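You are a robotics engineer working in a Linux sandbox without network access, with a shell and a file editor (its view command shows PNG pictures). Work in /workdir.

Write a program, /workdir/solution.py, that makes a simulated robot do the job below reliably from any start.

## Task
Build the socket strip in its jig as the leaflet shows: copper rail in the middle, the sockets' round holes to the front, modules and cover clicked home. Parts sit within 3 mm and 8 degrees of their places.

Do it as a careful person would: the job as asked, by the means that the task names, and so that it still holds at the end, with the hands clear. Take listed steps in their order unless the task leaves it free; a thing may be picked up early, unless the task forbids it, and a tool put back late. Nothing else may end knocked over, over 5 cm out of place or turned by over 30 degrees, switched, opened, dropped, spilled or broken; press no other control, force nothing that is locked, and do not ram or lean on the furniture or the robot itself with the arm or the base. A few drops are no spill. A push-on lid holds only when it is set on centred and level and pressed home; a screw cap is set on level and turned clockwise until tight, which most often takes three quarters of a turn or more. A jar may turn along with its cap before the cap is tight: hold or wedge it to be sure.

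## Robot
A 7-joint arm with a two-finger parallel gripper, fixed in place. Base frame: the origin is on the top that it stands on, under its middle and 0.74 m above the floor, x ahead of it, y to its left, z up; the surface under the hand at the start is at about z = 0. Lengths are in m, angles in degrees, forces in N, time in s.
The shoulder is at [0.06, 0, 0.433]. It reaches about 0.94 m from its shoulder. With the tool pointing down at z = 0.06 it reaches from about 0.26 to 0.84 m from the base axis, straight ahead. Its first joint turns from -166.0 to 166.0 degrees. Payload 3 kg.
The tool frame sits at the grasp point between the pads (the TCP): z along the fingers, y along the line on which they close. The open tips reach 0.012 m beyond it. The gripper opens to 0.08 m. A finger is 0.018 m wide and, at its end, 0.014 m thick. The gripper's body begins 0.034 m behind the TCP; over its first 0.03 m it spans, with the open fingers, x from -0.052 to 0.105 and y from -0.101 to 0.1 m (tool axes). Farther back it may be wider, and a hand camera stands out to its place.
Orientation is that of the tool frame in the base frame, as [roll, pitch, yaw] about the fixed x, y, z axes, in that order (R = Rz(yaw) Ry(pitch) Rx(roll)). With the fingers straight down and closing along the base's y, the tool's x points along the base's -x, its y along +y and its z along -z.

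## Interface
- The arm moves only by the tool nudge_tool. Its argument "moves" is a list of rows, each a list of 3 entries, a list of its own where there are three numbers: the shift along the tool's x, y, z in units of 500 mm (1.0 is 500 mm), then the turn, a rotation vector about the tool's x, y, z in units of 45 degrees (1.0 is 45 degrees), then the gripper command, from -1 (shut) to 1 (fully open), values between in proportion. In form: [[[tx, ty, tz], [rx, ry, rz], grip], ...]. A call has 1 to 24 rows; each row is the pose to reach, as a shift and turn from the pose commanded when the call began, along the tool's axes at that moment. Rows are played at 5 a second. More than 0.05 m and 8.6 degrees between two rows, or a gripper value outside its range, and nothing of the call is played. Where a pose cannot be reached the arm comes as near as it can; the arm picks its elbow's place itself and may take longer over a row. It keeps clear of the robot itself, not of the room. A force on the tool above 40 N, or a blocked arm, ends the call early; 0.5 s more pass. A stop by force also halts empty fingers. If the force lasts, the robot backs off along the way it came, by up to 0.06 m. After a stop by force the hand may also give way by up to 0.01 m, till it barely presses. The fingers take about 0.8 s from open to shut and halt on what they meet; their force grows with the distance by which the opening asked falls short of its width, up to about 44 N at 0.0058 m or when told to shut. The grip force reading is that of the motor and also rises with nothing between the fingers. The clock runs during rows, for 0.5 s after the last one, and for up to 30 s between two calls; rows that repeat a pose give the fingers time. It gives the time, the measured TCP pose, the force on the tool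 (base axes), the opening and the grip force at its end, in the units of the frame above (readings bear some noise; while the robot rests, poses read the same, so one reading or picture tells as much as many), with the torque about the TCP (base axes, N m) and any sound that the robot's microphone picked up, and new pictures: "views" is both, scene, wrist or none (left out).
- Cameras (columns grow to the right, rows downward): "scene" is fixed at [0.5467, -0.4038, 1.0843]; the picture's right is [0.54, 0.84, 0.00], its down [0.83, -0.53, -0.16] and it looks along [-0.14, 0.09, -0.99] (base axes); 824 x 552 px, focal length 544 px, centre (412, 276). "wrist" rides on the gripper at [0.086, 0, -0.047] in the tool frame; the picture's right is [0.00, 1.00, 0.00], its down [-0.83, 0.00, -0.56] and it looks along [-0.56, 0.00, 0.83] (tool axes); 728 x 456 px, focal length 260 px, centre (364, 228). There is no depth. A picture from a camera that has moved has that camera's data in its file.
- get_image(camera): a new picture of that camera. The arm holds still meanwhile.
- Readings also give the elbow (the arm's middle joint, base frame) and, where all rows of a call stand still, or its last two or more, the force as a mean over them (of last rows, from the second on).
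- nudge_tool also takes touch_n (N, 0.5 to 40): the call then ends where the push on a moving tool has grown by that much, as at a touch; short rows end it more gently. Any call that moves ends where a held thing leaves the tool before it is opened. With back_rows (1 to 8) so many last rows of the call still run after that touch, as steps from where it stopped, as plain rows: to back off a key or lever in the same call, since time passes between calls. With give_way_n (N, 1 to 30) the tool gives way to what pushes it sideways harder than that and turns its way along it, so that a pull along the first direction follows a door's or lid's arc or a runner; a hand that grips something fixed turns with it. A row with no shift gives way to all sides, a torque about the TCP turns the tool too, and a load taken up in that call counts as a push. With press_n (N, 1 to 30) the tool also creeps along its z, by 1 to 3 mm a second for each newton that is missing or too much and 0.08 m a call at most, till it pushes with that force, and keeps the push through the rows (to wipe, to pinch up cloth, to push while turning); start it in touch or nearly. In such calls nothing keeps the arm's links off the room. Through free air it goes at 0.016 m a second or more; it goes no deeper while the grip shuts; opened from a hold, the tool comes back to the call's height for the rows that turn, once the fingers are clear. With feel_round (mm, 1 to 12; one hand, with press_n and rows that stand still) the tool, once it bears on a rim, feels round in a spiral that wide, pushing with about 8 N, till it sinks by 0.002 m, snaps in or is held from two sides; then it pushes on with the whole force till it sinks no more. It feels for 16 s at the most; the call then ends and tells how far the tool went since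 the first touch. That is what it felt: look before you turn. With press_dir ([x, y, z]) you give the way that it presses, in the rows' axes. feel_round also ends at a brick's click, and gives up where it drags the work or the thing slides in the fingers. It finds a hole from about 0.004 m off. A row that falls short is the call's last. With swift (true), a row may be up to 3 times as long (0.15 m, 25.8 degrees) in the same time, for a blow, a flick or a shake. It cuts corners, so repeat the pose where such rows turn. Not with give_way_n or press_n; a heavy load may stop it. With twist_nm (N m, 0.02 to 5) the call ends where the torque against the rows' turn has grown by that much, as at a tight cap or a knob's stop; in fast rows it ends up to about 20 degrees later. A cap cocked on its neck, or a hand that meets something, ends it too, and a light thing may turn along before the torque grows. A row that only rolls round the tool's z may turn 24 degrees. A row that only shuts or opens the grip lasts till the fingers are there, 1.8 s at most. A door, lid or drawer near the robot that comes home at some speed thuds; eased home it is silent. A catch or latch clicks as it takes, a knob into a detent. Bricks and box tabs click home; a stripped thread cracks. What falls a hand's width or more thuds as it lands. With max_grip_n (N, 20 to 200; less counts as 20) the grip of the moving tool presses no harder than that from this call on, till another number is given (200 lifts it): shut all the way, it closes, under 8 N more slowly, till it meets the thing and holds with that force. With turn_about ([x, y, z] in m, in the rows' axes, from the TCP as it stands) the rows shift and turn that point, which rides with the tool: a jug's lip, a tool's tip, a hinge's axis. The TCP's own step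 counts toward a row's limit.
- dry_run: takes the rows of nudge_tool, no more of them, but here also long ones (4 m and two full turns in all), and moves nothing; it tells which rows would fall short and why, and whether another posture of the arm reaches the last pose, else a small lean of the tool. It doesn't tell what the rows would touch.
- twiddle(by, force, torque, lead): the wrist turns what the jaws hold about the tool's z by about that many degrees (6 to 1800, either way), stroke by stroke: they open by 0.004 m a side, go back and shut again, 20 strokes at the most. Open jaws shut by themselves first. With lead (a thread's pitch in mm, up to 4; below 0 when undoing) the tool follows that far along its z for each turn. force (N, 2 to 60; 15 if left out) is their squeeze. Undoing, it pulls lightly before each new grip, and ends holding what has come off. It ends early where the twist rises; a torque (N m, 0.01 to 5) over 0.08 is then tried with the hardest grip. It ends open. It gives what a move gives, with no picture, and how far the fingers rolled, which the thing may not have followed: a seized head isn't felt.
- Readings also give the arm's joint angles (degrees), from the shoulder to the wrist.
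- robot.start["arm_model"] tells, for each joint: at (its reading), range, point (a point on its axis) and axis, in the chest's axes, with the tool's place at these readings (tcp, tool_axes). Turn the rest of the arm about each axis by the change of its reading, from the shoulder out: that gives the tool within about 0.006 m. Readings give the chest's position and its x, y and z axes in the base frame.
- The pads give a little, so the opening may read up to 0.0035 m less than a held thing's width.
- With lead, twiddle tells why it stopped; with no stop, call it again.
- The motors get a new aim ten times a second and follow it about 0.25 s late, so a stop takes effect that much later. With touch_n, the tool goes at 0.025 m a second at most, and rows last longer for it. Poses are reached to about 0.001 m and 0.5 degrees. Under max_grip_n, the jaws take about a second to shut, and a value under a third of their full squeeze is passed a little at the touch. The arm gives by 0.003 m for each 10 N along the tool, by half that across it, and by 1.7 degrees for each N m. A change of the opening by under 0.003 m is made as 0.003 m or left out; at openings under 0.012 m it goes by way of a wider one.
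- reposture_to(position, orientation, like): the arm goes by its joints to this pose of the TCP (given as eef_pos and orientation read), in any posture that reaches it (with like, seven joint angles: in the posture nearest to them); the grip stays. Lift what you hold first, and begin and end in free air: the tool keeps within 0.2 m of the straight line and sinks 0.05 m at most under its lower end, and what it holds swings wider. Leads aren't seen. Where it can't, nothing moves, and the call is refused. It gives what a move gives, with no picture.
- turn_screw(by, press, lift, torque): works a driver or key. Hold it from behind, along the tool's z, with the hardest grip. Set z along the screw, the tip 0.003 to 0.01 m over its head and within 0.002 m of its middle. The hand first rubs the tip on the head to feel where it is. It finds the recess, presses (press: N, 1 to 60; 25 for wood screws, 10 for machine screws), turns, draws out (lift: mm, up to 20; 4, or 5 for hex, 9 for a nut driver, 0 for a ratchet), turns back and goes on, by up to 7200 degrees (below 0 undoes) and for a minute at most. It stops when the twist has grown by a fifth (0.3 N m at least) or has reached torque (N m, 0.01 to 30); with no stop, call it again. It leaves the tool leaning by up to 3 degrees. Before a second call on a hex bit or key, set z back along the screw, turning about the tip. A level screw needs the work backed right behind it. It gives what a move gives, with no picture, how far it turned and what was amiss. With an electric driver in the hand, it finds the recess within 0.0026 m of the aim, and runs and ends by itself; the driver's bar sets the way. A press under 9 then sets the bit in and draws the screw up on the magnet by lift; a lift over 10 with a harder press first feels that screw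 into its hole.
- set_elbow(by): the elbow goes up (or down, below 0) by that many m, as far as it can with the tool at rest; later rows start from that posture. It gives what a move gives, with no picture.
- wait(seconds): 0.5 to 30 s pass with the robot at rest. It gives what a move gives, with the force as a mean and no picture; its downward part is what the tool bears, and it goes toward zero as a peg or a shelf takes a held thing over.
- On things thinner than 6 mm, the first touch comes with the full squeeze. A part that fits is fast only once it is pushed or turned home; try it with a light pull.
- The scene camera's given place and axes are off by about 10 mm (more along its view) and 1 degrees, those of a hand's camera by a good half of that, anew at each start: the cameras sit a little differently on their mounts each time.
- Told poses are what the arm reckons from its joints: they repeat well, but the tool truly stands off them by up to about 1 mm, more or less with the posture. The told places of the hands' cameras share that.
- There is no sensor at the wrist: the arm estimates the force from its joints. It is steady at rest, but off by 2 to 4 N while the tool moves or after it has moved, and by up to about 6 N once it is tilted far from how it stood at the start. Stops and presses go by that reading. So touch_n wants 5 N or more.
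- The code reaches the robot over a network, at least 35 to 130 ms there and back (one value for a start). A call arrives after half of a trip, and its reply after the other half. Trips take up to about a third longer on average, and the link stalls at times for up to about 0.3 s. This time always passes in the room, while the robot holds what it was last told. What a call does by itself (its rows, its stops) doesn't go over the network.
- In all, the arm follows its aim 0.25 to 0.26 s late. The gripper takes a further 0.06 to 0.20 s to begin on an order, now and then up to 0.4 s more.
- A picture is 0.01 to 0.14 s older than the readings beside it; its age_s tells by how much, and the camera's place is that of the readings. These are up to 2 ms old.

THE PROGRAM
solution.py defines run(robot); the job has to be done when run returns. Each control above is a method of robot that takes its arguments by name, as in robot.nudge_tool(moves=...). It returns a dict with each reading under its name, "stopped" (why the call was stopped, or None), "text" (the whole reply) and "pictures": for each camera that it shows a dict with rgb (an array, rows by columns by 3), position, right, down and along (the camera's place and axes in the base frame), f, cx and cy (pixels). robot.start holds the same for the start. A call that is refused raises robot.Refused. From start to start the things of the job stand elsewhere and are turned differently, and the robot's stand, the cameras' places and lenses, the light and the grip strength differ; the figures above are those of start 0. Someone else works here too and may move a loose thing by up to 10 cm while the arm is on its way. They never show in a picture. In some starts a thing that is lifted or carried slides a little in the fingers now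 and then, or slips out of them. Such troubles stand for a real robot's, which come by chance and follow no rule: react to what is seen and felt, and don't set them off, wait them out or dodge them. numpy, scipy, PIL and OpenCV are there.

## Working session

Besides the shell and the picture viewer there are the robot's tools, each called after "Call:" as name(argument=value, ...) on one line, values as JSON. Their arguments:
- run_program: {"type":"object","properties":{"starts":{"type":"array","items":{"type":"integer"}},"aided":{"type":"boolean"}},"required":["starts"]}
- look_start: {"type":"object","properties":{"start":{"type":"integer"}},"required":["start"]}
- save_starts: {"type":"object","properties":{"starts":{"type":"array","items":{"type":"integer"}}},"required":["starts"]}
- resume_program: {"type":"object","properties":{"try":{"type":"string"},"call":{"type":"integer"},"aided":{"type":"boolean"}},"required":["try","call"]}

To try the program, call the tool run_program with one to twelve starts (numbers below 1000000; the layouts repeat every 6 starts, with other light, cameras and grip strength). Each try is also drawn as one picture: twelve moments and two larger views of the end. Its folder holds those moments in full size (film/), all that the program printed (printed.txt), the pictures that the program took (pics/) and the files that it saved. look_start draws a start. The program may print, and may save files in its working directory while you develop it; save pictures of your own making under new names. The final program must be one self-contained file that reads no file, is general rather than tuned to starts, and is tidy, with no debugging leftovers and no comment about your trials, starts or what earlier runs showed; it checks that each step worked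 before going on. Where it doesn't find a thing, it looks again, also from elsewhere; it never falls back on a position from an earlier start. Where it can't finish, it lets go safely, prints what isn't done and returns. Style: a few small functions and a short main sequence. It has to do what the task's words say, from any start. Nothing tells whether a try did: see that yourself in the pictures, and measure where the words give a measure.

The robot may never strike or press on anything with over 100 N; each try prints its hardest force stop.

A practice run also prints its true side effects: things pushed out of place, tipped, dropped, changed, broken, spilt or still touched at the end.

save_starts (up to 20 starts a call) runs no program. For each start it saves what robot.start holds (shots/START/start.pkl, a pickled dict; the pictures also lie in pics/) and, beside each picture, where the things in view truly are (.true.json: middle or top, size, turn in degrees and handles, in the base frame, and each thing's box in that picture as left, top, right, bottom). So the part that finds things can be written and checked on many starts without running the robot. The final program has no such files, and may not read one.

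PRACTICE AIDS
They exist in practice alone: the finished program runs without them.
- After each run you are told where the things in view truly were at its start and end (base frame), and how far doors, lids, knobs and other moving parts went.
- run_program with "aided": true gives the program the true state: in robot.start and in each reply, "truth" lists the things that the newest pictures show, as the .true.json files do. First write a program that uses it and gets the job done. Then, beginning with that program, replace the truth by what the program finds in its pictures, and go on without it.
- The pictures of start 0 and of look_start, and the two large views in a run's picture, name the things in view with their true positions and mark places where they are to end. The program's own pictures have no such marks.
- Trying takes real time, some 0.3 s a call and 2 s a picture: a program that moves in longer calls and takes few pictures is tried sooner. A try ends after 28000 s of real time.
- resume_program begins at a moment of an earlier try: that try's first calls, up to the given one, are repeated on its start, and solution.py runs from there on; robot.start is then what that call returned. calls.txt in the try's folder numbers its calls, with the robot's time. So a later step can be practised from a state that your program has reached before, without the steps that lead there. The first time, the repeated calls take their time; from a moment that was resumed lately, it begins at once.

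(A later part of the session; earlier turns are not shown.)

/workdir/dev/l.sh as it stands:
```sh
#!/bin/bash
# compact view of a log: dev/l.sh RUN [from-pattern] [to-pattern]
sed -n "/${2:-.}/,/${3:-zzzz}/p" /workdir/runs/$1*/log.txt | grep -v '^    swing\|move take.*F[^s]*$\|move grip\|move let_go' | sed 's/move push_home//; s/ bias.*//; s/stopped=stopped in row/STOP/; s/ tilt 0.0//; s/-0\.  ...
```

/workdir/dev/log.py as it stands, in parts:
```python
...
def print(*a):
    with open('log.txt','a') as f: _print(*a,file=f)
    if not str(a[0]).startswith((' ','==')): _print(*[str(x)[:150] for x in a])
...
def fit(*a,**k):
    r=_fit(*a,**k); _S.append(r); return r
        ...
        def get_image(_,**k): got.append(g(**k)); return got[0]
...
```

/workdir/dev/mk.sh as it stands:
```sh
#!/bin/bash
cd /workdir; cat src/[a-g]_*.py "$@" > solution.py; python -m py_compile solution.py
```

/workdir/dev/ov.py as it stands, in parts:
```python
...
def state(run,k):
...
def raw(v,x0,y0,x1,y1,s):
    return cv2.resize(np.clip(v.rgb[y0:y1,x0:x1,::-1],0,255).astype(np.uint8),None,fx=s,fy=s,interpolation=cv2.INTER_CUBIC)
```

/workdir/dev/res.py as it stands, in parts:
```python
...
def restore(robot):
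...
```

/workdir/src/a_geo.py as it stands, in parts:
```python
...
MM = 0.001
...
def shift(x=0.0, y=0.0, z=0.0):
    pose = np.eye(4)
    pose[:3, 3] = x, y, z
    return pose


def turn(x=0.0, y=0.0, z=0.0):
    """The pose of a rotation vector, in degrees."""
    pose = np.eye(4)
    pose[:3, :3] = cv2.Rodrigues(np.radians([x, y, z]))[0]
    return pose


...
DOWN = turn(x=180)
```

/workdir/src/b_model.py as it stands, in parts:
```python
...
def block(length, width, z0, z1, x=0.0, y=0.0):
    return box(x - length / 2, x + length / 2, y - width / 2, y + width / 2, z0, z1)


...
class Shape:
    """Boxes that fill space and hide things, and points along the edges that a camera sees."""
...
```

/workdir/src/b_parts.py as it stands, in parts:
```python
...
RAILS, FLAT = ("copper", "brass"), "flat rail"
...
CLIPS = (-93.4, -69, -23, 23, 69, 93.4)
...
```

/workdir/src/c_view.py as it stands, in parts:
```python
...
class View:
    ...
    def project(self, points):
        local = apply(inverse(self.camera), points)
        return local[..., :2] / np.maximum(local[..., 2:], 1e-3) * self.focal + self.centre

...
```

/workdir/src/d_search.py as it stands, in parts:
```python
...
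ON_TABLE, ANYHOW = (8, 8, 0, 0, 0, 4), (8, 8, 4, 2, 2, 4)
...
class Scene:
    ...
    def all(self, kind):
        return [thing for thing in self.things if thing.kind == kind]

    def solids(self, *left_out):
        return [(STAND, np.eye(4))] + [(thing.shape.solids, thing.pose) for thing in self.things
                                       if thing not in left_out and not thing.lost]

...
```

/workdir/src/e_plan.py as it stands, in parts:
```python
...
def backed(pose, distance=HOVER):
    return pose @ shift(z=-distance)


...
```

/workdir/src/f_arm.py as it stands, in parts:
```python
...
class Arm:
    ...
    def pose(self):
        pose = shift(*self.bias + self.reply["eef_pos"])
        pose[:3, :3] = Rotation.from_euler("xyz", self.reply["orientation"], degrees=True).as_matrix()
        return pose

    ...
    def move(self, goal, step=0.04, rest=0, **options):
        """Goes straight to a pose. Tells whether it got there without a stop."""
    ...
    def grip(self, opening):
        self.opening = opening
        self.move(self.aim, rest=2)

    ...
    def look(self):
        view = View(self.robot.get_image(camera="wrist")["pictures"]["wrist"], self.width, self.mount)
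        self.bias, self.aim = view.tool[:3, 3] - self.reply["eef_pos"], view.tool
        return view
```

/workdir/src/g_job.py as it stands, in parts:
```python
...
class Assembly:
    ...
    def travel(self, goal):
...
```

```bash
cd /workdir; ls runs | tail -5; W=170 dev/l.sh 032_start0 '== copper' | grep -v 'find \|mount' | head -70; cat dev/res.py; cat dev/ov.py | head -40
```

```text
030_start21
031_start21
032_start0
032_start1
032_start2
== copper real 114s
 plan copper (451.6,-49.9,6.0) yaw 0.1 (180, 0, 0, -28) 2.5 0s
 look v15
 move settle [ 0.4 -0.5 0.3 0. 0.1 -0.1] t79 F[0.4, 1.7, 0.5] w13.2 g0.0
 move settle [ 0.3 -0.5 0.3 0. 0.1 -0.1] t80 F[0.5, 1.8, 0.3] w13.2 g0.1
 move settle [-0.4 0.5 0.2 0. 0.1 -0.1] t81 F[-0.1, -0.1, 0.5] w13.2 g0.0
 move settle [ 0.5 -0.4 0.4 -0.1 0.1 -0.1] t82 F[0.7, 0.1, -0.2] w13.2 g0.0
 DROP [ 0.6 -19.4 -9.9] [21. -2. -1.]
 move _ [ 0.3 0.2 0.3 0.2 -0.1 0.1] t88 F[-1.7, 0.6, 0.4] w3.2 g43.6
copper: the fingers are empty
 move install [ 0.7 0.4 0.1 0.2 -0.1 0.1] t92 F[0.0, 0.3, -2.0] w0.0 g32.1
 move hunt [ 0.6 0.1 -0.1 0.2 -0.1 0.1] t94 F[-2.0, -1.2, -0.5] w12.0 g0.1
 look v16
 TRUTH copper rail [0.452, -0.066, 0.014] 0.0 tilt 90 [0.012, 0.017]
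 look v17
 TRUTH copper rail [0.452, -0.066, 0.014] 0.0 tilt 90 [0.012, 0.017]
 look v18
 TRUTH copper rail [0.452, -0.066, 0.014] 0.0 tilt 90 [0.012, 0.017]
 recover flat rail [0.44, 0.71] (452.7,-65.9,12.3) yaw 179.5 tilt 0.4 8s
 look v19
 TRUTH copper rail [0.452, -0.066, 0.014] 0.0 tilt 90 [0.012, 0.017]
 look v20
 TRUTH copper rail [0.452, -0.066, 0.014] 0.0 tilt 90 [0.012, 0.017]
 hunted flat rail (452.8,-66.0,12.1) yaw 179.6 tilt 1.7 0.7 [0.7, 0.7, 0.62]
 plan copper (452.8,-66.0,12.1) yaw 179.6 tilt 1.7 None 1.2 38s
 drag ['(452.8,-60.0,28.9) yaw -90.4', '(452.8,-60.0,28.9) yaw -90.4 tilt 0.0', '(452.8,-64.0,28.9) yaw -90.4 tilt 0.0'] 0s
 move make_room [ 0.2 -0.1 0.6 0. 0 0.1] t125 F[-1.7, 2.1, 2.5] w0.0 g33.9
 move make_room [ 0. -0.4 -0.3 0. 0 0.1] t126 F[-2.0, 2.0, 2.8] w0.0 g34.8
 move make_room [ 0. -0.4 -0.3 0. 0 0.1] t128 F[-4.1, 2.4, 9.7] w0.0 g34.1
 move make_room [ 0. -0.4 -0.3 0. 0 0.1] t129 F[-4.2, 2.4, 9.8] w0.0 g34.1
 move make_room [-0.6 -1.5 -0.2 0.1 0. 0.1] t130 F[0.0, 2.1, 9.1] w0.0 g34.3
 move make_room [ 0.7 1.5 3.5 -0.1 0 0 ] t131 F[-1.7, 0.3, -1.1] w0.0 g34.4
 move hunt [ 0.6 1.7 3.9 -0.1 0 -0.5] t132 F[-1.0, 0.0, -2.0] w12.0 g0.0
 look v21
 TRUTH copper rail [0.452, -0.069, 0.014] 0.0 tilt 90 [0.012, 0.017]
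 look v22
 TRUTH copper rail [0.452, -0.069, 0.014] 0.0 tilt 90 [0.012, 0.017]
 look v23
 TRUTH copper rail [0.452, -0.069, 0.014] 0.0 tilt 90 [0.012, 0.017]
 recover copper [0.61, 0.6] (453.4,-79.0,4.8) yaw 180.0 tilt 2.5 7s
 look v24
 look v25
 hunted copper (453.3,-79.3,5.6) yaw -179.9 tilt 0.4 0.57 [0.52, 0.57, 0.57]
 plan copper (453.3,-79.3,5.6) yaw -179.9 tilt 0.4 (180, 0, 0, -28) 2.5 31s
 look v26
 move settle [ 0.6 -0.1 0.2 -0.1 -0.1 -0.2] t163 F[-0.8, 0.9, 0.2] w14.0 g0.1
 move settle [ 0.6 -0.2 0.2 -0.1 -0.1 -0.2] t164 F[-0.8, 0.9, 0.1] w14.0 g0.1
 move settle [-0.8 0.1 0.3 -0.1 -0.1 -0.2] t165 F[-0.7, 1.5, 1.4] w14.0 g0.2
 move settle [ 0. 0.2 0.4 -0.1 -0.1 -0.2] t166 F[-0.3, -0.1, 0.3] w14.0 g0.0
 look v27
 end -0.1
 load [-0.3 0.2 -0.1 0. 0 0.1] [(0.5, [-0.2, 0.2, -0.1, 0.0, -0.0, 0.1]), (0.48, [0.6, 0.2, 2.4, 0.1, -2.8, 0.1])]
 base [-0.3 0.4 0 0 0 -0.1] 0.72
 move settle [-0.2 0.2 -0.6 0.3 0.2 0.4] t177 F[0.4, 2.2, -0.3] w3.2 g43.6
 move settle [ 0.1 -0.4 -1.3 0.4 0.3 0.2] t179 F[-1.0, -0.4, 1.3] w3.2 g44.1
 move height_at [ 0.1 -0.4 -0.2 -0.1 0.2 0.4] t182 F[-1.3, -0.6, -0.6] w0.0 g32.1
 move height_at [-0.7 -0.6 -1.4 0. 0. 0.3] t184 F[-2.2, 2.3, 3.6] w0.0 g31.6
 move height_at [ 0.2 -0.7 -0.2 -0.1 0 0.3] t185 F[-0.2, 1.6, 0.2] w0.0 g32.2
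 move height_at [-0.1 -0.1 -1. 0. -0.2 0.3] t186 F[0.0, 3.3, 0.3] w0.0 g32.8
 move height_at [ 0. -0.2 -1.7 0. 0. 0.3] t187 F[-0.5, 1.9, 3.0] w0.0 g32.0
 move height_at [0.5 0.1 0. 0. 0. 0.3] t188 F[0.0, 0.6, -2.0] w0.0 g32.1
 move bed_rail [ 0.6 0.1 -0.6 0. -0.1 0.3] t189 F[-1.1, 0.8, -1.9] w0.0 g32.3
 bed True
 look v28
 base [ 0.4 0.1 0. 0 0. 0.1] 0.78
 sits copper [-0.3 0.1 0.3 0.3 0. -0.1] 0.6
== brass real 257s
 plan brass (453.6,-79.2,6.0) yaw 0.1 (180, 0, 0, -28) 2.5 0s
 look v29
 plan brass (441.4,-109.2,6.0) yaw -0.0 (180, 0, 0, -28) 2.5 0s
"""python dev/res.py RUN K body.py : builds solution.py that resumes at look K of a run"""
import sys,glob,pickle,base64,os,re,zlib
d=sorted(glob.glob(f'/workdir/runs/{sys.argv[1]}*'))[0]; k=int(sys.argv[2]); D=pickle.load(open(f'{d}/v{k:03d}.pkl','rb')); D.pop('pic')
s=int(d.split('start')[1])
f=f'{d}/start.pkl' if os.path.exists(f'{d}/start.pkl') else f'/workdir/shots/{s}/start.pkl'
S=pickle.load(open(f,'rb')); D['start']={x:S[x] for x in ('arm_model','chest position')}
calls=[l.split()[0] for l in open(f'{d}/calls.txt') if 'get_image' in l]
open('/tmp/state.py','w').write(f'''
import base64,zlib
_D=pickle.loads(zlib.decompress(base64.b64decode({base64.b64encode(zlib.compress(pickle.dumps(D)))!r})))
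def restore(robot):
    robot.start.update(_D['start']); job=Assembly(robot); job.arm.mount[:]=_D['mount']; job.scene.bench=_D['bench']; job.scene.vacant=_D.get('vacant',[])
    for kind,pose,ih,seated in _D['things']:
        t=Thing(kind,pose); t.seated=seated; t.in_hand=ih; job.scene.things.append(t)
        if ih is not None: job.load=t; job.arm.opening=0
        if kind=='jig' or kind=='shell' and seated: job.base=t
    job.scene.enough=_D.get('enough',.46)
    for t,l in zip(job.scene.things,_D.get('lost',())): t.lost=l
    for t,l in zip(job.scene.things,_D.get('forms',())): t.form=l
    return job
''')
os.system(f'/workdir/dev/mk.sh dev/log.py /tmp/state.py {sys.argv[3]}'); print('try',os.path.basename(d),'call',calls[k-1])
exec(open('/workdir/dev/tools.py').read())
np.set_printoptions(suppress=True,linewidth=160)
def state(run,k):
    f=sorted(glob.glob(f'/workdir/runs/{run}*/v{int(k):03d}.pkl'))[0]; D=pickle.load(open(f,'rb'))
    v=View(D['pic'],D['width'],D['mount'].copy()); sc=Scene(); sc.bench=D['bench']; sc.load=None; sc.enough=D.get('enough',.46); v.truth=D.get('truth')
    for kind,pose,ih,seated in D['things']:
        t=Thing(kind,pose); t.seated=seated; t.in_hand=ih; sc.things.append(t)
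        if ih is not None: t.pose=v.tool@ih; sc.load=t
    for t,l,f in zip(sc.things,D.get('lost',()),D.get('forms',())): t.lost=l; t.form=f
    v.joints=D['joints']
    return v,sc
def raw(v,x0,y0,x1,y1,s):
    return cv2.resize(np.clip(v.rgb[y0:y1,x0:x1,::-1],0,255).astype(np.uint8),None,fx=s,fy=s,interpolation=cv2.INTER_CUBIC)
```

```bash
cd /workdir; W=170 dev/l.sh 032_start0 '== brass' | grep  'make_room\|drag\|plan\|hunted' | sed -n 1,40p; grep -n "get_image" runs/032_start0/calls.txt | sed -n 30,42p
```

```text
 plan brass (453.6,-79.2,6.0) yaw 0.1 (180, 0, 0, -28) 2.5 0s
 plan brass (441.4,-109.2,6.0) yaw -0.0 (180, 0, 0, -28) 2.5 0s
 hunted flat rail (461.2,-128.6,-0.0) yaw -180.0 tilt 0.8 0.53 [0.53, 0.53, 0.52]
 plan brass (395.1,-108.7,6.0) yaw -0.1 (180, 0, 0, -28) 2.5 33s
 hunted flat rail (460.9,-128.3,0.5) yaw 0.1 tilt 2.1 0.49 [0.48, 0.49, 0.46]
 plan brass (460.9,-128.3,0.5) yaw 0.1 tilt 2.1 None 1.2 33s
 drag ['(460.9,-134.3,17.3) yaw 90.1', '(490.9,-134.2,17.3) yaw 90.1 tilt 0.0', '(491.6,-138.2,17.3) yaw 96.1 tilt 0.0'] 1s
 move make_room [ 0.3 -0.1 0.1 -0.1 0.2 0 ] t269 F[-1.2, 0.3, 1.0] w0.0 g33.7
 move make_room [ 0.1 0.4 0.1 -0.2 0.2 0 ] t270 F[-0.8, 2.2, 0.3] w0.0 g33.8
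 move make_room [ 0.1 0.3 0.3 -0.1 0.2 0 ] t272 F[-3.2, 3.6, 9.0] w0.0 g34.1
 move make_room [ 0.4 -20.8 -1.3 -0.1 0.1 -0.1] t273 F[-0.3, -0.5, 1.4] w0.0 g0.0 STOP 3: the force on the tool passed its limit at 40 N (the readings are from after the 
 move make_room [-0.2 -1.3 1.8 0.1 0.1 0. ] t275 F[-2.0, 0.9, -1.0] w0.0 g0.0
 hunted flat rail (461.5,-128.4,0.3) yaw -0.0 tilt 1.5 0.56 [0.55, 0.56, 0.56]
 plan brass (461.2,-128.6,-0.0) yaw -180.0 tilt 0.8 None 1.2 32s
 drag ['(461.2,-134.6,16.8) yaw -90.0', '(491.2,-134.6,16.8) yaw -90.0 tilt 0.0', '(491.5,-134.6,16.8) yaw -87.0 tilt 0.0'] 0s
 move make_room [-0.3 0.4 -0.3 0.1 -0.1 0.3] t309 F[-0.4, -1.0, 2.1] w0.0 g33.7
 move make_room [-0.1 -0.1 -0.4 0.1 -0.1 0.3] t310 F[0.5, 2.1, 0.9] w0.0 g34.3
 move make_room [-0.2 0 -0.3 0. -0.1 0.3] t312 F[-1.9, 3.1, 9.5] w0.0 g34.0
 move make_room [ 0.4 26. -0.3 0. -0.1 0.2] t313 F[-0.8, 0.0, 0.1] w3.0 g0.0 STOP 2: the force on the tool passed its limit at 40 N (the readings are from after the stop)
 move make_room [-0.4 0.4 0. 0.1 0 0. ] t314 F[-1.1, 0.8, -3.6] w0.0 g0.0
 hunted flat rail (461.9,-128.6,0.3) yaw 180.0 tilt 0.5 0.56 [0.55, 0.56, 0.53]
 plan brass (461.5,-128.4,0.3) yaw -0.0 tilt 1.5 None 1.2 32s
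 drag ['(461.5,-134.4,17.1) yaw 90.0', '(491.5,-134.4,17.1) yaw 90.0 tilt 0.0', '(492.2,-138.4,17.1) yaw 96.0 tilt 0.0'] 1s
 move make_room [-0.4 -0.3 0.1 0 0.2 0.1] t350 F[-1.8, 1.4, -0.1] w0.0 g34.2
 move make_room [ 0.4 0.5 -0.2 0 0.2 0.1] t351 F[-0.3, -0.2, 0.0] w0.0 g34.1
 move make_room [ 0.5 0.4 -0.2 0 0.3 0.1] t353 F[-2.4, 2.8, 10.8] w0.0 g34.1
 move make_room [ -0.7 -27.3 -0.2 0.2 0.4 0.1] t354 F[-2.3, 0.1, -0.2] w0.0 g0.2 STOP 2: the force on the tool passed its limit at 40 N (the readings are from after the s
 move make_room [ 0.2 -0.3 -0.6 -0.3 -0.1 0. ] t355 F[0.1, -0.3, -1.7] w0.0 g0.0
 hunted flat rail (461.1,-128.3,0.4) yaw 0.0 tilt 3.9 0.53 [0.51, 0.53, 0.53]
 plan brass (461.1,-128.3,0.4) yaw 0.0 tilt 3.9 None 1.2 34s
 drag ['(461.1,-134.3,17.2) yaw 90.0', '(491.1,-134.3,17.2) yaw 90.0 tilt 0.0', '(491.7,-138.3,17.2) yaw 96.0 tilt 0.0'] 1s
 move make_room [ 0.2 -0.6 0.6 0. 0.2 -0.1] t386 F[-1.4, 2.1, 0.1] w0.0 g33.8
 move make_room [-0.1 -0.1 -0.3 0. 0.2 -0.1] t387 F[-2.6, 2.1, 0.6] w0.0 g34.2
 move make_room [0 -0.2 0. 0. 0.2 -0.1] t389 F[-6.4, 3.0, 11.9] w0.0 g34.7
 move make_room [ 0.3 -25.9 -0.2 0. 0.2 -0.1] t390 F[-1.7, -0.2, -1.3] w0.2 g0.1 STOP 2: the force on the tool passed its limit at 40 N (the readings are from after the s
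 move make_room [-0.4 0 1.1 -0.1 0 0 ] t391 F[0.0, 0.6, -2.5] w0.0 g0.1
 hunted flat rail (461.2,-127.6,-0.1) yaw 179.9 tilt 0.8 0.57 [0.48, 0.47, 0.57]
 plan brass (461.2,-127.6,-0.1) yaw 179.9 tilt 0.8 None 1.2 31s
 drag ['(461.2,-133.6,16.7) yaw -90.1', '(491.2,-133.7,16.7) yaw -90.1 tilt 0.0', '(491.8,-137.7,16.7) yaw -84.1 tilt 0.0'] 1s
 move make_room [ 0. 1. 0.5 0. 0 0.1] t427 F[-1.0, 0.9, -1.6] w0.0 g33.6
119:119 196.3 s get_image
133:133 214.6 s get_image
136:136 218.4 s get_image
138:138 220.4 s get_image
140:140 229.9 s get_image
142:142 234.8 s get_image
145:145 239.3 s get_image
148:148 243.8 s get_image
151:151 247.8 s get_image
153:153 250.1 s get_image
155:155 259.8 s get_image
157:157 264.8 s get_image
167:167 277.8 s get_image
```

```bash
cd /workdir; cat > /tmp/body.py <<'EOF'
def run(robot):
    job=restore(robot); a=job.arm; a.look()
    for t in job.scene.all('brass'): t.lost=True
    def trial(x,dx,step,press,lean=0):
        start=shift(x,-0.1343,0.0173)@turn(z=90)@DOWN@shift(z=.012)@turn(x=lean)@shift(z=-.012)
        print('  TRIAL',dx,step,press,lean)
        job.travel(backed(start)); a.grip(0)
        a.move(backed(start,5*MM),step=.02,rest=1); a.move(start,step=.003); a.move(start,rest=6,press_n=press)
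        for k in (1,2):
            if not a.move(shift(dx*k/2)@start,step=step,press_n=press): break
        a.aim=a.pose; a.move(backed(a.aim),step=.02)
        v=job.robot.get_image(camera='wrist')
        print('  TR',[(t['name'],t['centre'],t['yaw']) for t in v['truth'] if 'rail' in t['name']])
    trial(.461,.03,.002,10)
    trial(.461,.03,.002,6)
    trial(.461,.03,.008,6)
    trial(.461,-.03,.008,6)
EOF
python dev/res.py 032_start0 41 /tmp/body.py
```

```text
try 032_start0 call 157
```

Call:
resume_program(try="032_start0", call=157, aided=true)

```text
start 0: the program ran to its end; ended at 304 s after 35 calls; force stops 4, the hardest at 40 N; side effects: none; picture: runs/033_start0/film.png
truly, at the start (base frame, m): bottom shell middle [0.293, -0.337, 0.007], turned -3.0 degrees; brass rail middle [0.452, -0.079, 0.013], turned 0.0 degrees; copper rail middle [0.45, -0.05, 0.013], turned 0.0 degrees; brass rail middle [0.44, -0.109, 0.013], turned 0.0 degrees; cord boot middle [0.761, -0.023, 0.014], turned 35.0 degrees; socket module middle [0.2, -0.252, 0.018], turned 13.0 degrees; socket module middle [0.05, -0.295, 0.018], turned -15.0 degrees; socket module middle [0.117, -0.185, 0.018], turned 15.0 degrees; switch module middle [0.701, -0.204, 0.019], turned 0.0 degrees; breaker module middle [0.801, -0.166, 0.02], turned -24.0 degrees; charger module middle [0.561, -0.002, 0.018], turned 4.0 degrees; surge module middle [0.731, -0.147, 0.018], turned -11.0 degrees; strip cover middle [0.696, -0.313, 0.016], turned 6.0 degrees
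truly, at the end (base frame, m): bottom shell middle [0.459, -0.199, 0.015], turned 0.0 degrees; brass rail middle [0.484, -0.199, 0.019], turned 180.0 degrees; copper rail middle [0.453, -0.069, 0.014], turned 0.0 degrees; brass rail middle [0.448, -0.129, 0.002], turned 0.0 degrees; cord boot middle [0.761, -0.023, 0.014], turned 35.0 degrees; socket module middle [0.2, -0.252, 0.018], turned 13.0 degrees; socket module middle [0.05, -0.295, 0.018], turned -15.0 degrees; socket module middle [0.263, -0.102, 0.018], turned -14.0 degrees; socket module middle [0.117, -0.185, 0.018], turned 15.0 degrees; switch module middle [0.701, -0.204, 0.019], turned 0.0 degrees; breaker module middle [0.801, -0.166, 0.02], turned -24.0 degrees; charger module middle [0.561, -0.002, 0.018], turned 4.0 degrees; surge module middle [0.731, -0.147, 0.018], turned -11.0 degrees; strip cover middle [0.696, -0.313, 0.016], turned 6.0 degrees; leaflet middle [0.543, 0.142, 0.133], turned 1.0 degrees
```

```bash
cd /workdir; grep -v swing runs/033_start0/log.txt | cut -c1-220
```

```text
  look v1 bias [ 1.2 -0.7  0.3]
  TRUTH brass rail [0.484, -0.199, 0.019] 180.0 tilt 0 [0.012, 0.025]
  TRUTH brass rail [0.459, -0.129, 0.002] 0.0 tilt 90 [0.0, 0.005]
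  TRUTH brass rail [0.484, -0.199, 0.019] 180.0 tilt 0 [0.012, 0.025]
  TRUTH brass rail [0.459, -0.129, 0.002] 0.0 tilt 90 [0.0, 0.005]
  TRIAL 0.03 0.002 10 0
    move grip [ 0.1  0.1 -0.   0.  -0.   0. ] t267 F[-0.3, -1.2, -0.2] w0.0 g34.2
    move trial [ 0.2 -0.8  0.5 -0.1  0.2 -0.1] t268 F[-0.1, 1.4, 0.1] w0.0 g34.5
    move trial [-0.4  0.5 -0.1 -0.2  0.2 -0.1] t270 F[-0.3, 1.4, 0.2] w0.0 g33.8
    move trial [-0.2  0.   0.3 -0.1  0.2 -0.1] t271 F[-3.5, 3.5, 8.6] w0.0 g33.8
    move trial [ -1.  -10.    0.1   0.    0.2  -0.1] t273 F[-2.1, -0.2, 1.3] w0.0 g0.0 stopped=stopped in row 5: the force on the tool passed its limit at 40 N (the readings are from after the stop); the commanded pose i
    move trial [ 0.5 -0.8  0.4 -0.1  0.  -0.1] t274 F[-2.0, 0.4, -1.7] w0.0 g0.0
  TR [('brass rail', [0.484, -0.199, 0.019], 180.0), ('copper rail', [0.453, -0.069, 0.014], 0.0), ('brass rail', [0.461, -0.129, 0.002], 0.0)]
  TRIAL 0.03 0.002 6 0
    move grip [-0.   0.1  0.1  0.1  0.  -0.1] t276 F[-0.6, -0.1, -0.5] w0.0 g0.1
    move trial [-0.5 -0.4  0.4  0.3 -0.2  0.3] t278 F[-1.7, 0.4, 0.8] w0.0 g0.0
    move trial [-0.6 -0.2  0.2  0.3 -0.2  0.3] t279 F[-1.1, 0.8, 0.3] w0.0 g0.0
    move trial [-0.7  0.   0.3  0.2 -0.1  0.3] t281 F[-3.3, 1.3, 6.1] w0.0 g0.1
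    move trial [-1.  -1.8  0.2  0.3 -0.1  0.4] t283 F[-8.6, 2.4, 6.2] w0.0 g0.0
    move trial [-0.3 -8.4  0.2  0.3 -0.2  0.3] t284 F[-2.3, 0.6, 1.2] w0.0 g0.0 stopped=stopped in row 5: the force on the tool passed its limit at 40 N (the readings are from after the stop); the commanded pose is now t
    move trial [-0.8 -0.7  0.5  0.   0.   0.1] t286 F[-1.5, 0.0, -0.8] w0.0 g0.0
  TR [('brass rail', [0.484, -0.199, 0.019], 180.0), ('copper rail', [0.453, -0.069, 0.014], 0.0), ('brass rail', [0.473, -0.128, 0.002], 0.0)]
  TRIAL 0.03 0.008 6 0
    move grip [-0.3  0.1  0.1  0.  -0.   0.1] t288 F[-0.7, 1.0, 0.2] w0.0 g0.1
    move trial [-0.3  0.4 -0.3 -0.  -0.1 -0.1] t289 F[0.4, -0.1, 1.2] w0.0 g0.2
    move trial [-0.2  0.4 -0.8 -0.  -0.1 -0.1] t290 F[0.2, -0.3, 1.5] w0.0 g0.0
    move trial [-0.2  0.6  0.3  0.   0.  -0.1] t292 F[-2.2, 1.1, 6.1] w0.0 g0.1
    move trial [-0.4 -1.5  0.3  0.   0.  -0.1] t293 F[-2.5, 0.5, 1.7] w0.0 g0.1 stopped=stopped in row 2: the force on the tool passed its limit at 40 N (the readings are from after the stop); the commanded pose is now t
    move trial [-0.5 -0.6 -0.1  0.  -0.1 -0. ] t294 F[0.9, -1.0, -2.0] w0.0 g0.0
  TR [('brass rail', [0.484, -0.199, 0.019], 180.0), ('copper rail', [0.453, -0.069, 0.014], 0.0), ('brass rail', [0.475, -0.128, 0.002], 0.0)]
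  TRIAL -0.03 0.008 6 0
    move grip [ 0.1  0.2  0.1  0.1  0.  -0.1] t297 F[-0.2, 1.7, -2.2] w0.0 g0.1
    move trial [ 1.1  0.  -0.2 -0.  -0.1 -0.1] t298 F[-2.9, 1.8, -0.6] w0.0 g0.1
    move trial [ 0.6  0.5 -0.3 -0.  -0.1 -0.1] t299 F[0.7, 0.1, 0.6] w0.0 g0.1
    move trial [ 0.4  0.5  0.3 -0.  -0.1 -0.1] t301 F[1.4, -1.4, 5.6] w0.0 g0.1
    move trial [ 0.2  0.9  0.4 -0.1 -0.1 -0.1] t302 F[1.6, 0.4, 6.7] w0.0 g0.1
    move trial [ 0.4  1.6  0.4 -0.2 -0.1 -0. ] t303 F[3.2, 0.7, 5.1] w0.0 g0.1
    move trial [ 0.2 -1.2  2.   0.2  0.  -0.1] t304 F[-1.4, 0.2, -1.7] w0.0 g0.1
  TR [('brass rail', [0.484, -0.199, 0.019], 180.0), ('copper rail', [0.453, -0.069, 0.014], 0.0), ('brass rail', [0.448, -0.129, 0.002], 0.0)]
```

```bash
cd /workdir; cat dev/tools.py; cat > /tmp/t.py <<'EOF'
exec(open('/workdir/dev/ov.py').read())
ims=[]
for run,k in (('032_start0',19),('032_start0',20),('032_start0',35),('032_start0',36)):
    v,sc=state(run,k)
    t=[t for t in sc.things if t.form==FLAT][0]
    c=v.project(t.pose[:3,3][None])[0].astype(int)
    x0=max(0,c[0]-200); y0=max(0,c[1]-40)
    ims.append(raw(v,x0,y0,x0+400,y0+80,3))
cv2.imwrite('/tmp/a.png',np.vstack(ims))
EOF
python /tmp/t.py
```

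```text
import pickle,glob,sys,os
for f in sorted(glob.glob('/workdir/src/[a-e]_*.py')): exec(open(f).read())
MOUNT4=np.array([3.27,3.91,2.43,-0.227,0.038,-0.062])
def loadv(d,k,mount):
    D=pickle.load(open(glob.glob(f'/workdir/runs/{d}/v{k:03d}*.pkl')[0],'rb')); v=View(D['pic'],D['width'],mount); v.name=f'{d}/{k}'; v.truth=D.get('truth'); return v
def overlay(v,items,things=(),scale=3,crop=True,pad=15,reach=1.5,size=None):
    P=[]
    for shape,T in items:
        pts=apply(T,shape.points); s=v.sees(pts,[(shape.solids,T),*things])
        if s.any():
            pl,n,w=v.edges(pts[s],(shape.tangents@T[:3,:3].T)[s],shape.bright[s],reach); P.append((v.project(pts[s]),pl,w))
    if not P: return np.zeros((50,50,3),np.uint8)
    px,pl,w=[np.concatenate(a) for a in zip(*P)]
    lo=np.maximum(px.min(0)-pad,0).astype(int) if crop else np.array([0,0]); hi=np.minimum(px.max(0)+pad,[728,456]).astype(int) if crop else np.array([728,456])
    if size: scale=min(size[0]/(hi-lo)[0],size[1]/(hi-lo)[1])
    im=cv2.resize(np.clip(v.rgb[lo[1]:hi[1],lo[0]:hi[0],::-1],0,255).astype(np.uint8),None,fx=scale,fy=scale,interpolation=cv2.INTER_CUBIC)
    for p,q,ww in zip(px,pl,w):
        good=ww*np.exp(-((p-q)**2).sum())>0.4
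        cv2.circle(im,tuple(np.round(((p-lo+0.5)*scale-0.5)*8).astype(int)),9,(0,255,0) if good else (255,0,255),-1,cv2.LINE_AA,3)
    return im
def sheet(ims,cols,out='/tmp/a.png'):
    rows=[ims[i:i+cols] for i in range(0,len(ims),cols)]; R=[]
    for r in rows:
        H=max(i.shape[0] for i in r); R.append(np.hstack([np.pad(i,((0,H-i.shape[0]+4),(0,4),(0,0))) for i in r]))
    W=max(i.shape[1] for i in R); cv2.imwrite(out,np.vstack([np.pad(i,((0,0),(0,W-i.shape[1]),(0,0))) for i in R]))
def show(T): return f"{(T[:3,3]*1000).round(2)} {turn_of(T@turn(z=-yaw_of(T)))[:2].round(2)} yaw {yaw_of(T):.2f}"
def learn(make,P0,groups,fixed=(),iters=6,sig=1.0,viewsig=0.25,reaches=(3,2,1.5,1.5,1.5,1.5),zsig=0.3):
    """groups: list of [pose, views, things]; optimises model parameters, poses, small per-view shifts"""
    names=[k for k in P0 if k not in fixed]; P=dict(P0)
    def raw(P):
        s,e,*_=make(type('p',(),P)); return s,np.array([np.r_[a,b,c] for a,b,c in e],float)
    vs=[(gi,v) for gi,g in enumerate(groups) for v in g[1]]; off=np.zeros((len(vs),3))
    for reach in reaches:
        s,E=raw(P); sol=np.array(s)*MM
        cnt=np.clip(np.linalg.norm(E[:,3:6]-E[:,:3],axis=1)/2,1,40).astype(int)
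        ei=np.repeat(np.arange(len(E)),cnt); fr=np.concatenate([(np.arange(c)+.5)/c for c in cnt])[:,None]
        pts=lambda E:(E[ei,:3]*(1-fr)+E[ei,3:6]*fr)*MM
        p0=pts(E); tg=unit(E[ei,3:6]-E[ei,:3]); dP=[(pts(raw({**P,k:P[k]+.01})[1])-p0)/.01 for k in names]
        n=len(names)+6*len(groups)+3*len(vs); A=[];b=[];W=[];EI=[]
        for vi,(gi,v) in enumerate(vs):
            T=shift(*off[vi]*MM)@groups[gi][0]; X=apply(T,p0); seen=v.sees(X,[(sol,T),*groups[gi][2]])
            if seen.sum()<5: continue
            pl,nr,w=v.edges(X[seen],(tg@T[:3,:3].T)[seen],E[ei,6][seen],reach)
            f=lambda X:((v.project(X[seen])-pl)*nr).sum(1); r=f(X); J=np.zeros((len(r),n))
            for k,d in enumerate(dP): J[:,k]=(f(apply(T,p0+d*.01))-r)/.01
            for k in range(6): J[:,len(names)+6*gi+k]=(f(apply(nudged(T,np.eye(6)[k]*.01),p0))-r)/.01
            for k in range(3): J[:,len(names)+6*len(groups)+3*vi+k]=(f(X+np.eye(3)[k]*1e-5)-r)/.01
            A.append(J);b.append(r);W.append(w);EI.append(ei[seen])
        A,b,W,EI=map(np.concatenate,(A,b,W,EI))
        sg=np.r_[np.full(len(names),sig),np.tile([5,5,zsig,.05,.05,3],len(groups)),np.full(3*len(vs),viewsig)]
        x0=np.r_[[P[k]-P0[k] for k in names],np.concatenate([[0,0,(g[0][2,3]-(g[3] if len(g)>3 else 0))*1000,*turn_of(turn(z=-yaw_of(g[0]))@g[0])[:2],0] for g in groups]),off.ravel()]; st=np.zeros(n)
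        for _ in range(5):
            w=W/(1+((b+A@st)/(reach/3))**2)*0.3; H=A.T*w@A+np.diag(sg**-2); st=-np.linalg.solve(H,A.T*w@b+x0/sg**2)
        for k,d in zip(names,st): P[k]+=d
        for gi,g in enumerate(groups): g[0]=nudged(g[0],st[len(names)+6*gi:][:6])
        off+=st[len(names)+6*len(groups):].reshape(-1,3)
    sd=np.sqrt(np.diag(np.linalg.inv(H)))
    print(' '.join(f'{k}={P[k]:.2f}({s:.2f})' for k,s in zip(names,sd))); 
    for g in groups: print('  pose',show(g[0]))
    r=b+A@st; print('  share',np.mean(W*np.exp(-r**2)).round(3),'view offsets',off.std(0).round(2))
    learn.edge=[(i,np.mean((W*np.exp(-r**2))[EI==i]) if (EI==i).any() else np.nan) for i in range(len(E))]; learn.off=off
    return P
def mk(make,P,spacing=2.0): 
    s,e=make(type('p',(),P)); return Shape(s,e,spacing)
```

View /tmp/a.png

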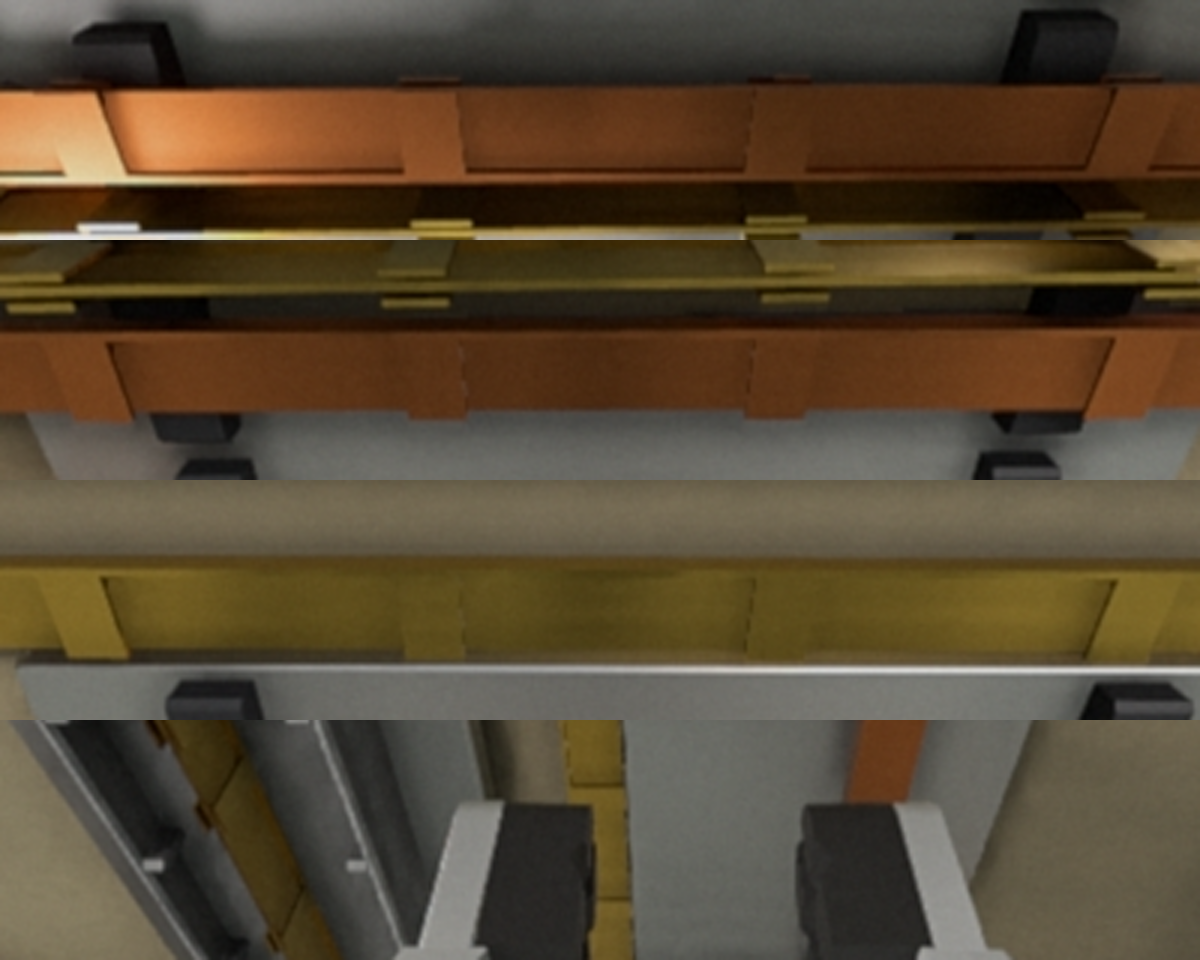

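```bash
cd /workdir; for r in runs/02[3-9]* runs/03[0-2]*; do grep -n "hunted flat" -B6 $r/log.txt | grep "look v\|hunted" | sed 's/ bias.*//; s/^[0-9]*[-:] *//' | tr '\n' ' ' | sed "s|^|$r |" | cut -c1-600; echo; done | grep hunted
```

```text
runs/032_start0 look v19 look v20 hunted flat rail (452.8,-66.0,12.1) yaw 179.6 tilt 1.7 0.7 [0.7, 0.7, 0.62] look v35 hunted flat rail (461.2,-128.6,-0.0) yaw -180.0 tilt 0.8 0.53 [0.53, 0.53, 0.52] look v41 hunted flat rail (460.9,-128.3,0.5) yaw 0.1 tilt 2.1 0.49 [0.48, 0.49, 0.46] look v46 hunted flat rail (461.5,-128.4,0.3) yaw -0.0 tilt 1.5 0.56 [0.55, 0.56, 0.56] look v51 hunted flat rail (461.9,-128.6,0.3) yaw 180.0 tilt 0.5 0.56 [0.55, 0.56, 0.53] look v56 hunted flat rail (461.1,-128.3,0.4) yaw 0.0 tilt 3.9 0.53 [0.51, 0.53, 0.53] look v61 hunted flat rail (461.2,-127.6,-0.1) yaw 179
runs/032_start2 look v19 look v20 hunted flat rail (410.9,-147.7,12.6) yaw 0.7 tilt 0.7 0.7 [0.7, 0.7, 0.56] look v40 hunted flat rail (411.7,-140.6,15.2) yaw 1.2 tilt 2.4 0.71 [0.71, 0.71, 0.54] 
```

```bash
cd /workdir; cat > /tmp/t.py <<'EOF'
exec(open('/workdir/dev/ov.py').read())
def shape(var):
    edges = [((-97.5, 6.5, 4.4), (97.5, 6.5, 4.4), 0)]
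    edges += [((a + 4, -6.15, 2.8), (b - 4, -6.15, 2.8), 0) for a, b in zip(CLIPS, CLIPS[1:])]
    for x in CLIPS:
        corners = [(x + dx, y, 4.4) for dx, y in ((-4, 5.3), (-4, -6.65), (4, -6.65), (4, 5.3))]
        edges += [(a, b, 0) for a, b in zip(corners, corners[1:])]
    if var&1: edges += [((a + 4, 5.3, 4.4), (b - 4, 5.3, 4.4), 0) for a, b in zip(CLIPS, CLIPS[1:])]
    if var&2: edges += [((-97.5, 6.5, 0), (97.5, 6.5, 0), 0)]
    return Shape([block(195, 12.4, 0, 2.8)], edges)
cases=[('032_start0',(19,20)),('032_start0',(35,34)),('032_start0',(41,40)),('032_start0',(46,45)),('032_start0',(51,50)),('032_start0',(56,55)),('032_start2',(19,20)),('032_start2',(40,39))]
for run,ks in cases:
    vs=[state(run,k)[0] for k in ks]; sc=state(run,ks[0])[1]
    ts=[t for t in sc.things if t.form==FLAT]; t=ts[-1]
    P=t.pose if t.pose[0,0]>0 else t.pose@turn(z=180)
    oth=sc.solids(*ts)
    print(run,ks,[ [round(fit(shape(var),Q,vs,ANYHOW,oth)[1],2) for Q in (P,P@turn(z=180))] for var in range(4)])
EOF
python /tmp/t.py | sed 's/np.float64//g'
```

```text
032_start0 (19, 20) [[(0.62), (0.7)], [(0.56), (0.65)], [(0.58), (0.68)], [(0.53), (0.64)]]
032_start0 (35, 34) [[(0.5), (0.53)], [(0.41), (0.54)], [(0.5), (0.55)], [(0.42), (0.55)]]
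032_start0 (41, 40) [[(0.48), (0.46)], [(0.42), (0.52)], [(0.48), (0.49)], [(0.42), (0.53)]]
032_start0 (46, 45) [[(0.55), (0.55)], [(0.43), (0.55)], [(0.55), (0.57)], [(0.43), (0.56)]]
032_start0 (51, 50) [[(0.53), (0.55)], [(0.47), (0.54)], [(0.53), (0.58)], [(0.47), (0.55)]]
032_start0 (56, 55) [[(0.51), (0.54)], [(0.53), (0.53)], [(0.51), (0.57)], [(0.53), (0.54)]]
032_start2 (19, 20) [[(0.7), (0.53)], [(0.66), (0.5)], [(0.7), (0.47)], [(0.66), (0.52)]]
032_start2 (40, 39) [[(0.71), (0.45)], [(0.63), (0.49)], [(0.72), (0.43)], [(0.64), (0.46)]]
```

```bash
cd /workdir; grep -H "^! " runs/01[6-9]*/log.txt runs/02*/log.txt | grep -v "swing\|refused" | cut -c1-150; echo; grep -h "  sits" runs/021*/log.txt | python -c "
import sys,re,collections,numpy as np
D=collections.defaultdict(list)
for l in sys.stdin:
    m=re.match(r'\s*sits (\w+) \[(.*)\] (.*)',l); D[m[1]].append([*map(float,m[2].split()),float(m[3])])
for k,v in D.items():
    v=np.array(v); print(k,len(v),np.abs(v[:,:6]).max(0),'share min',v[:,6].min(),'med',np.median(v[:,6]))
"; grep -h "^[a-z]*: " runs/019*/log.txt runs/021*/log.txt | sort | uniq -c
```

```text
runs/017_start13/log.txt:! sits copper [-0.3  0.4  0.8 -0.2  0.1  0. ] 0.55
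runs/021_start24/log.txt:! bed False

shell 11 [1.7 0.6 0.2 0.2 0.2 0.2] share min 0.68 med 0.69
copper 11 [1.  0.4 0.6 0.7 0.1 0.2] share min 0.5 med 0.67
brass 18 [1.3 0.5 1.4 0.2 0.4 0.2] share min 0.52 med 0.66
socket 34 [1.6 0.4 0.9 0.3 1.1 0.5] share min 0.61 med 0.72
charger 7 [1.  0.1 0.6 0.4 0.3 0.3] share min 0.75 med 0.75
surge 7 [0.7 0.2 1.1 0.2 0.6 0.2] share min 0.69 med 0.74
switch 7 [0.8 0.3 1.  0.4 0.5 0.2] share min 0.6 med 0.63
breaker 7 [0.7 0.1 1.2 0.1 0.3 0.1] share min 0.75 med 0.78
boot 7 [0.9 0.5 1.2 0.1 0.4 0.2] share min 0.45 med 0.52
cover 7 [0.8 0.5 0.7 0.2 0.2 0.1] share min 0.77 med 0.8
      2 boot: it didn't go in
      1 brass: the fingers are empty
      1 copper: it slipped out
      1 shell: the fingers are empty
      1 socket: it didn't go in
      1 socket: it slipped out
     24 socket: the arm didn't get there
     11 socket: there is no clear way
```

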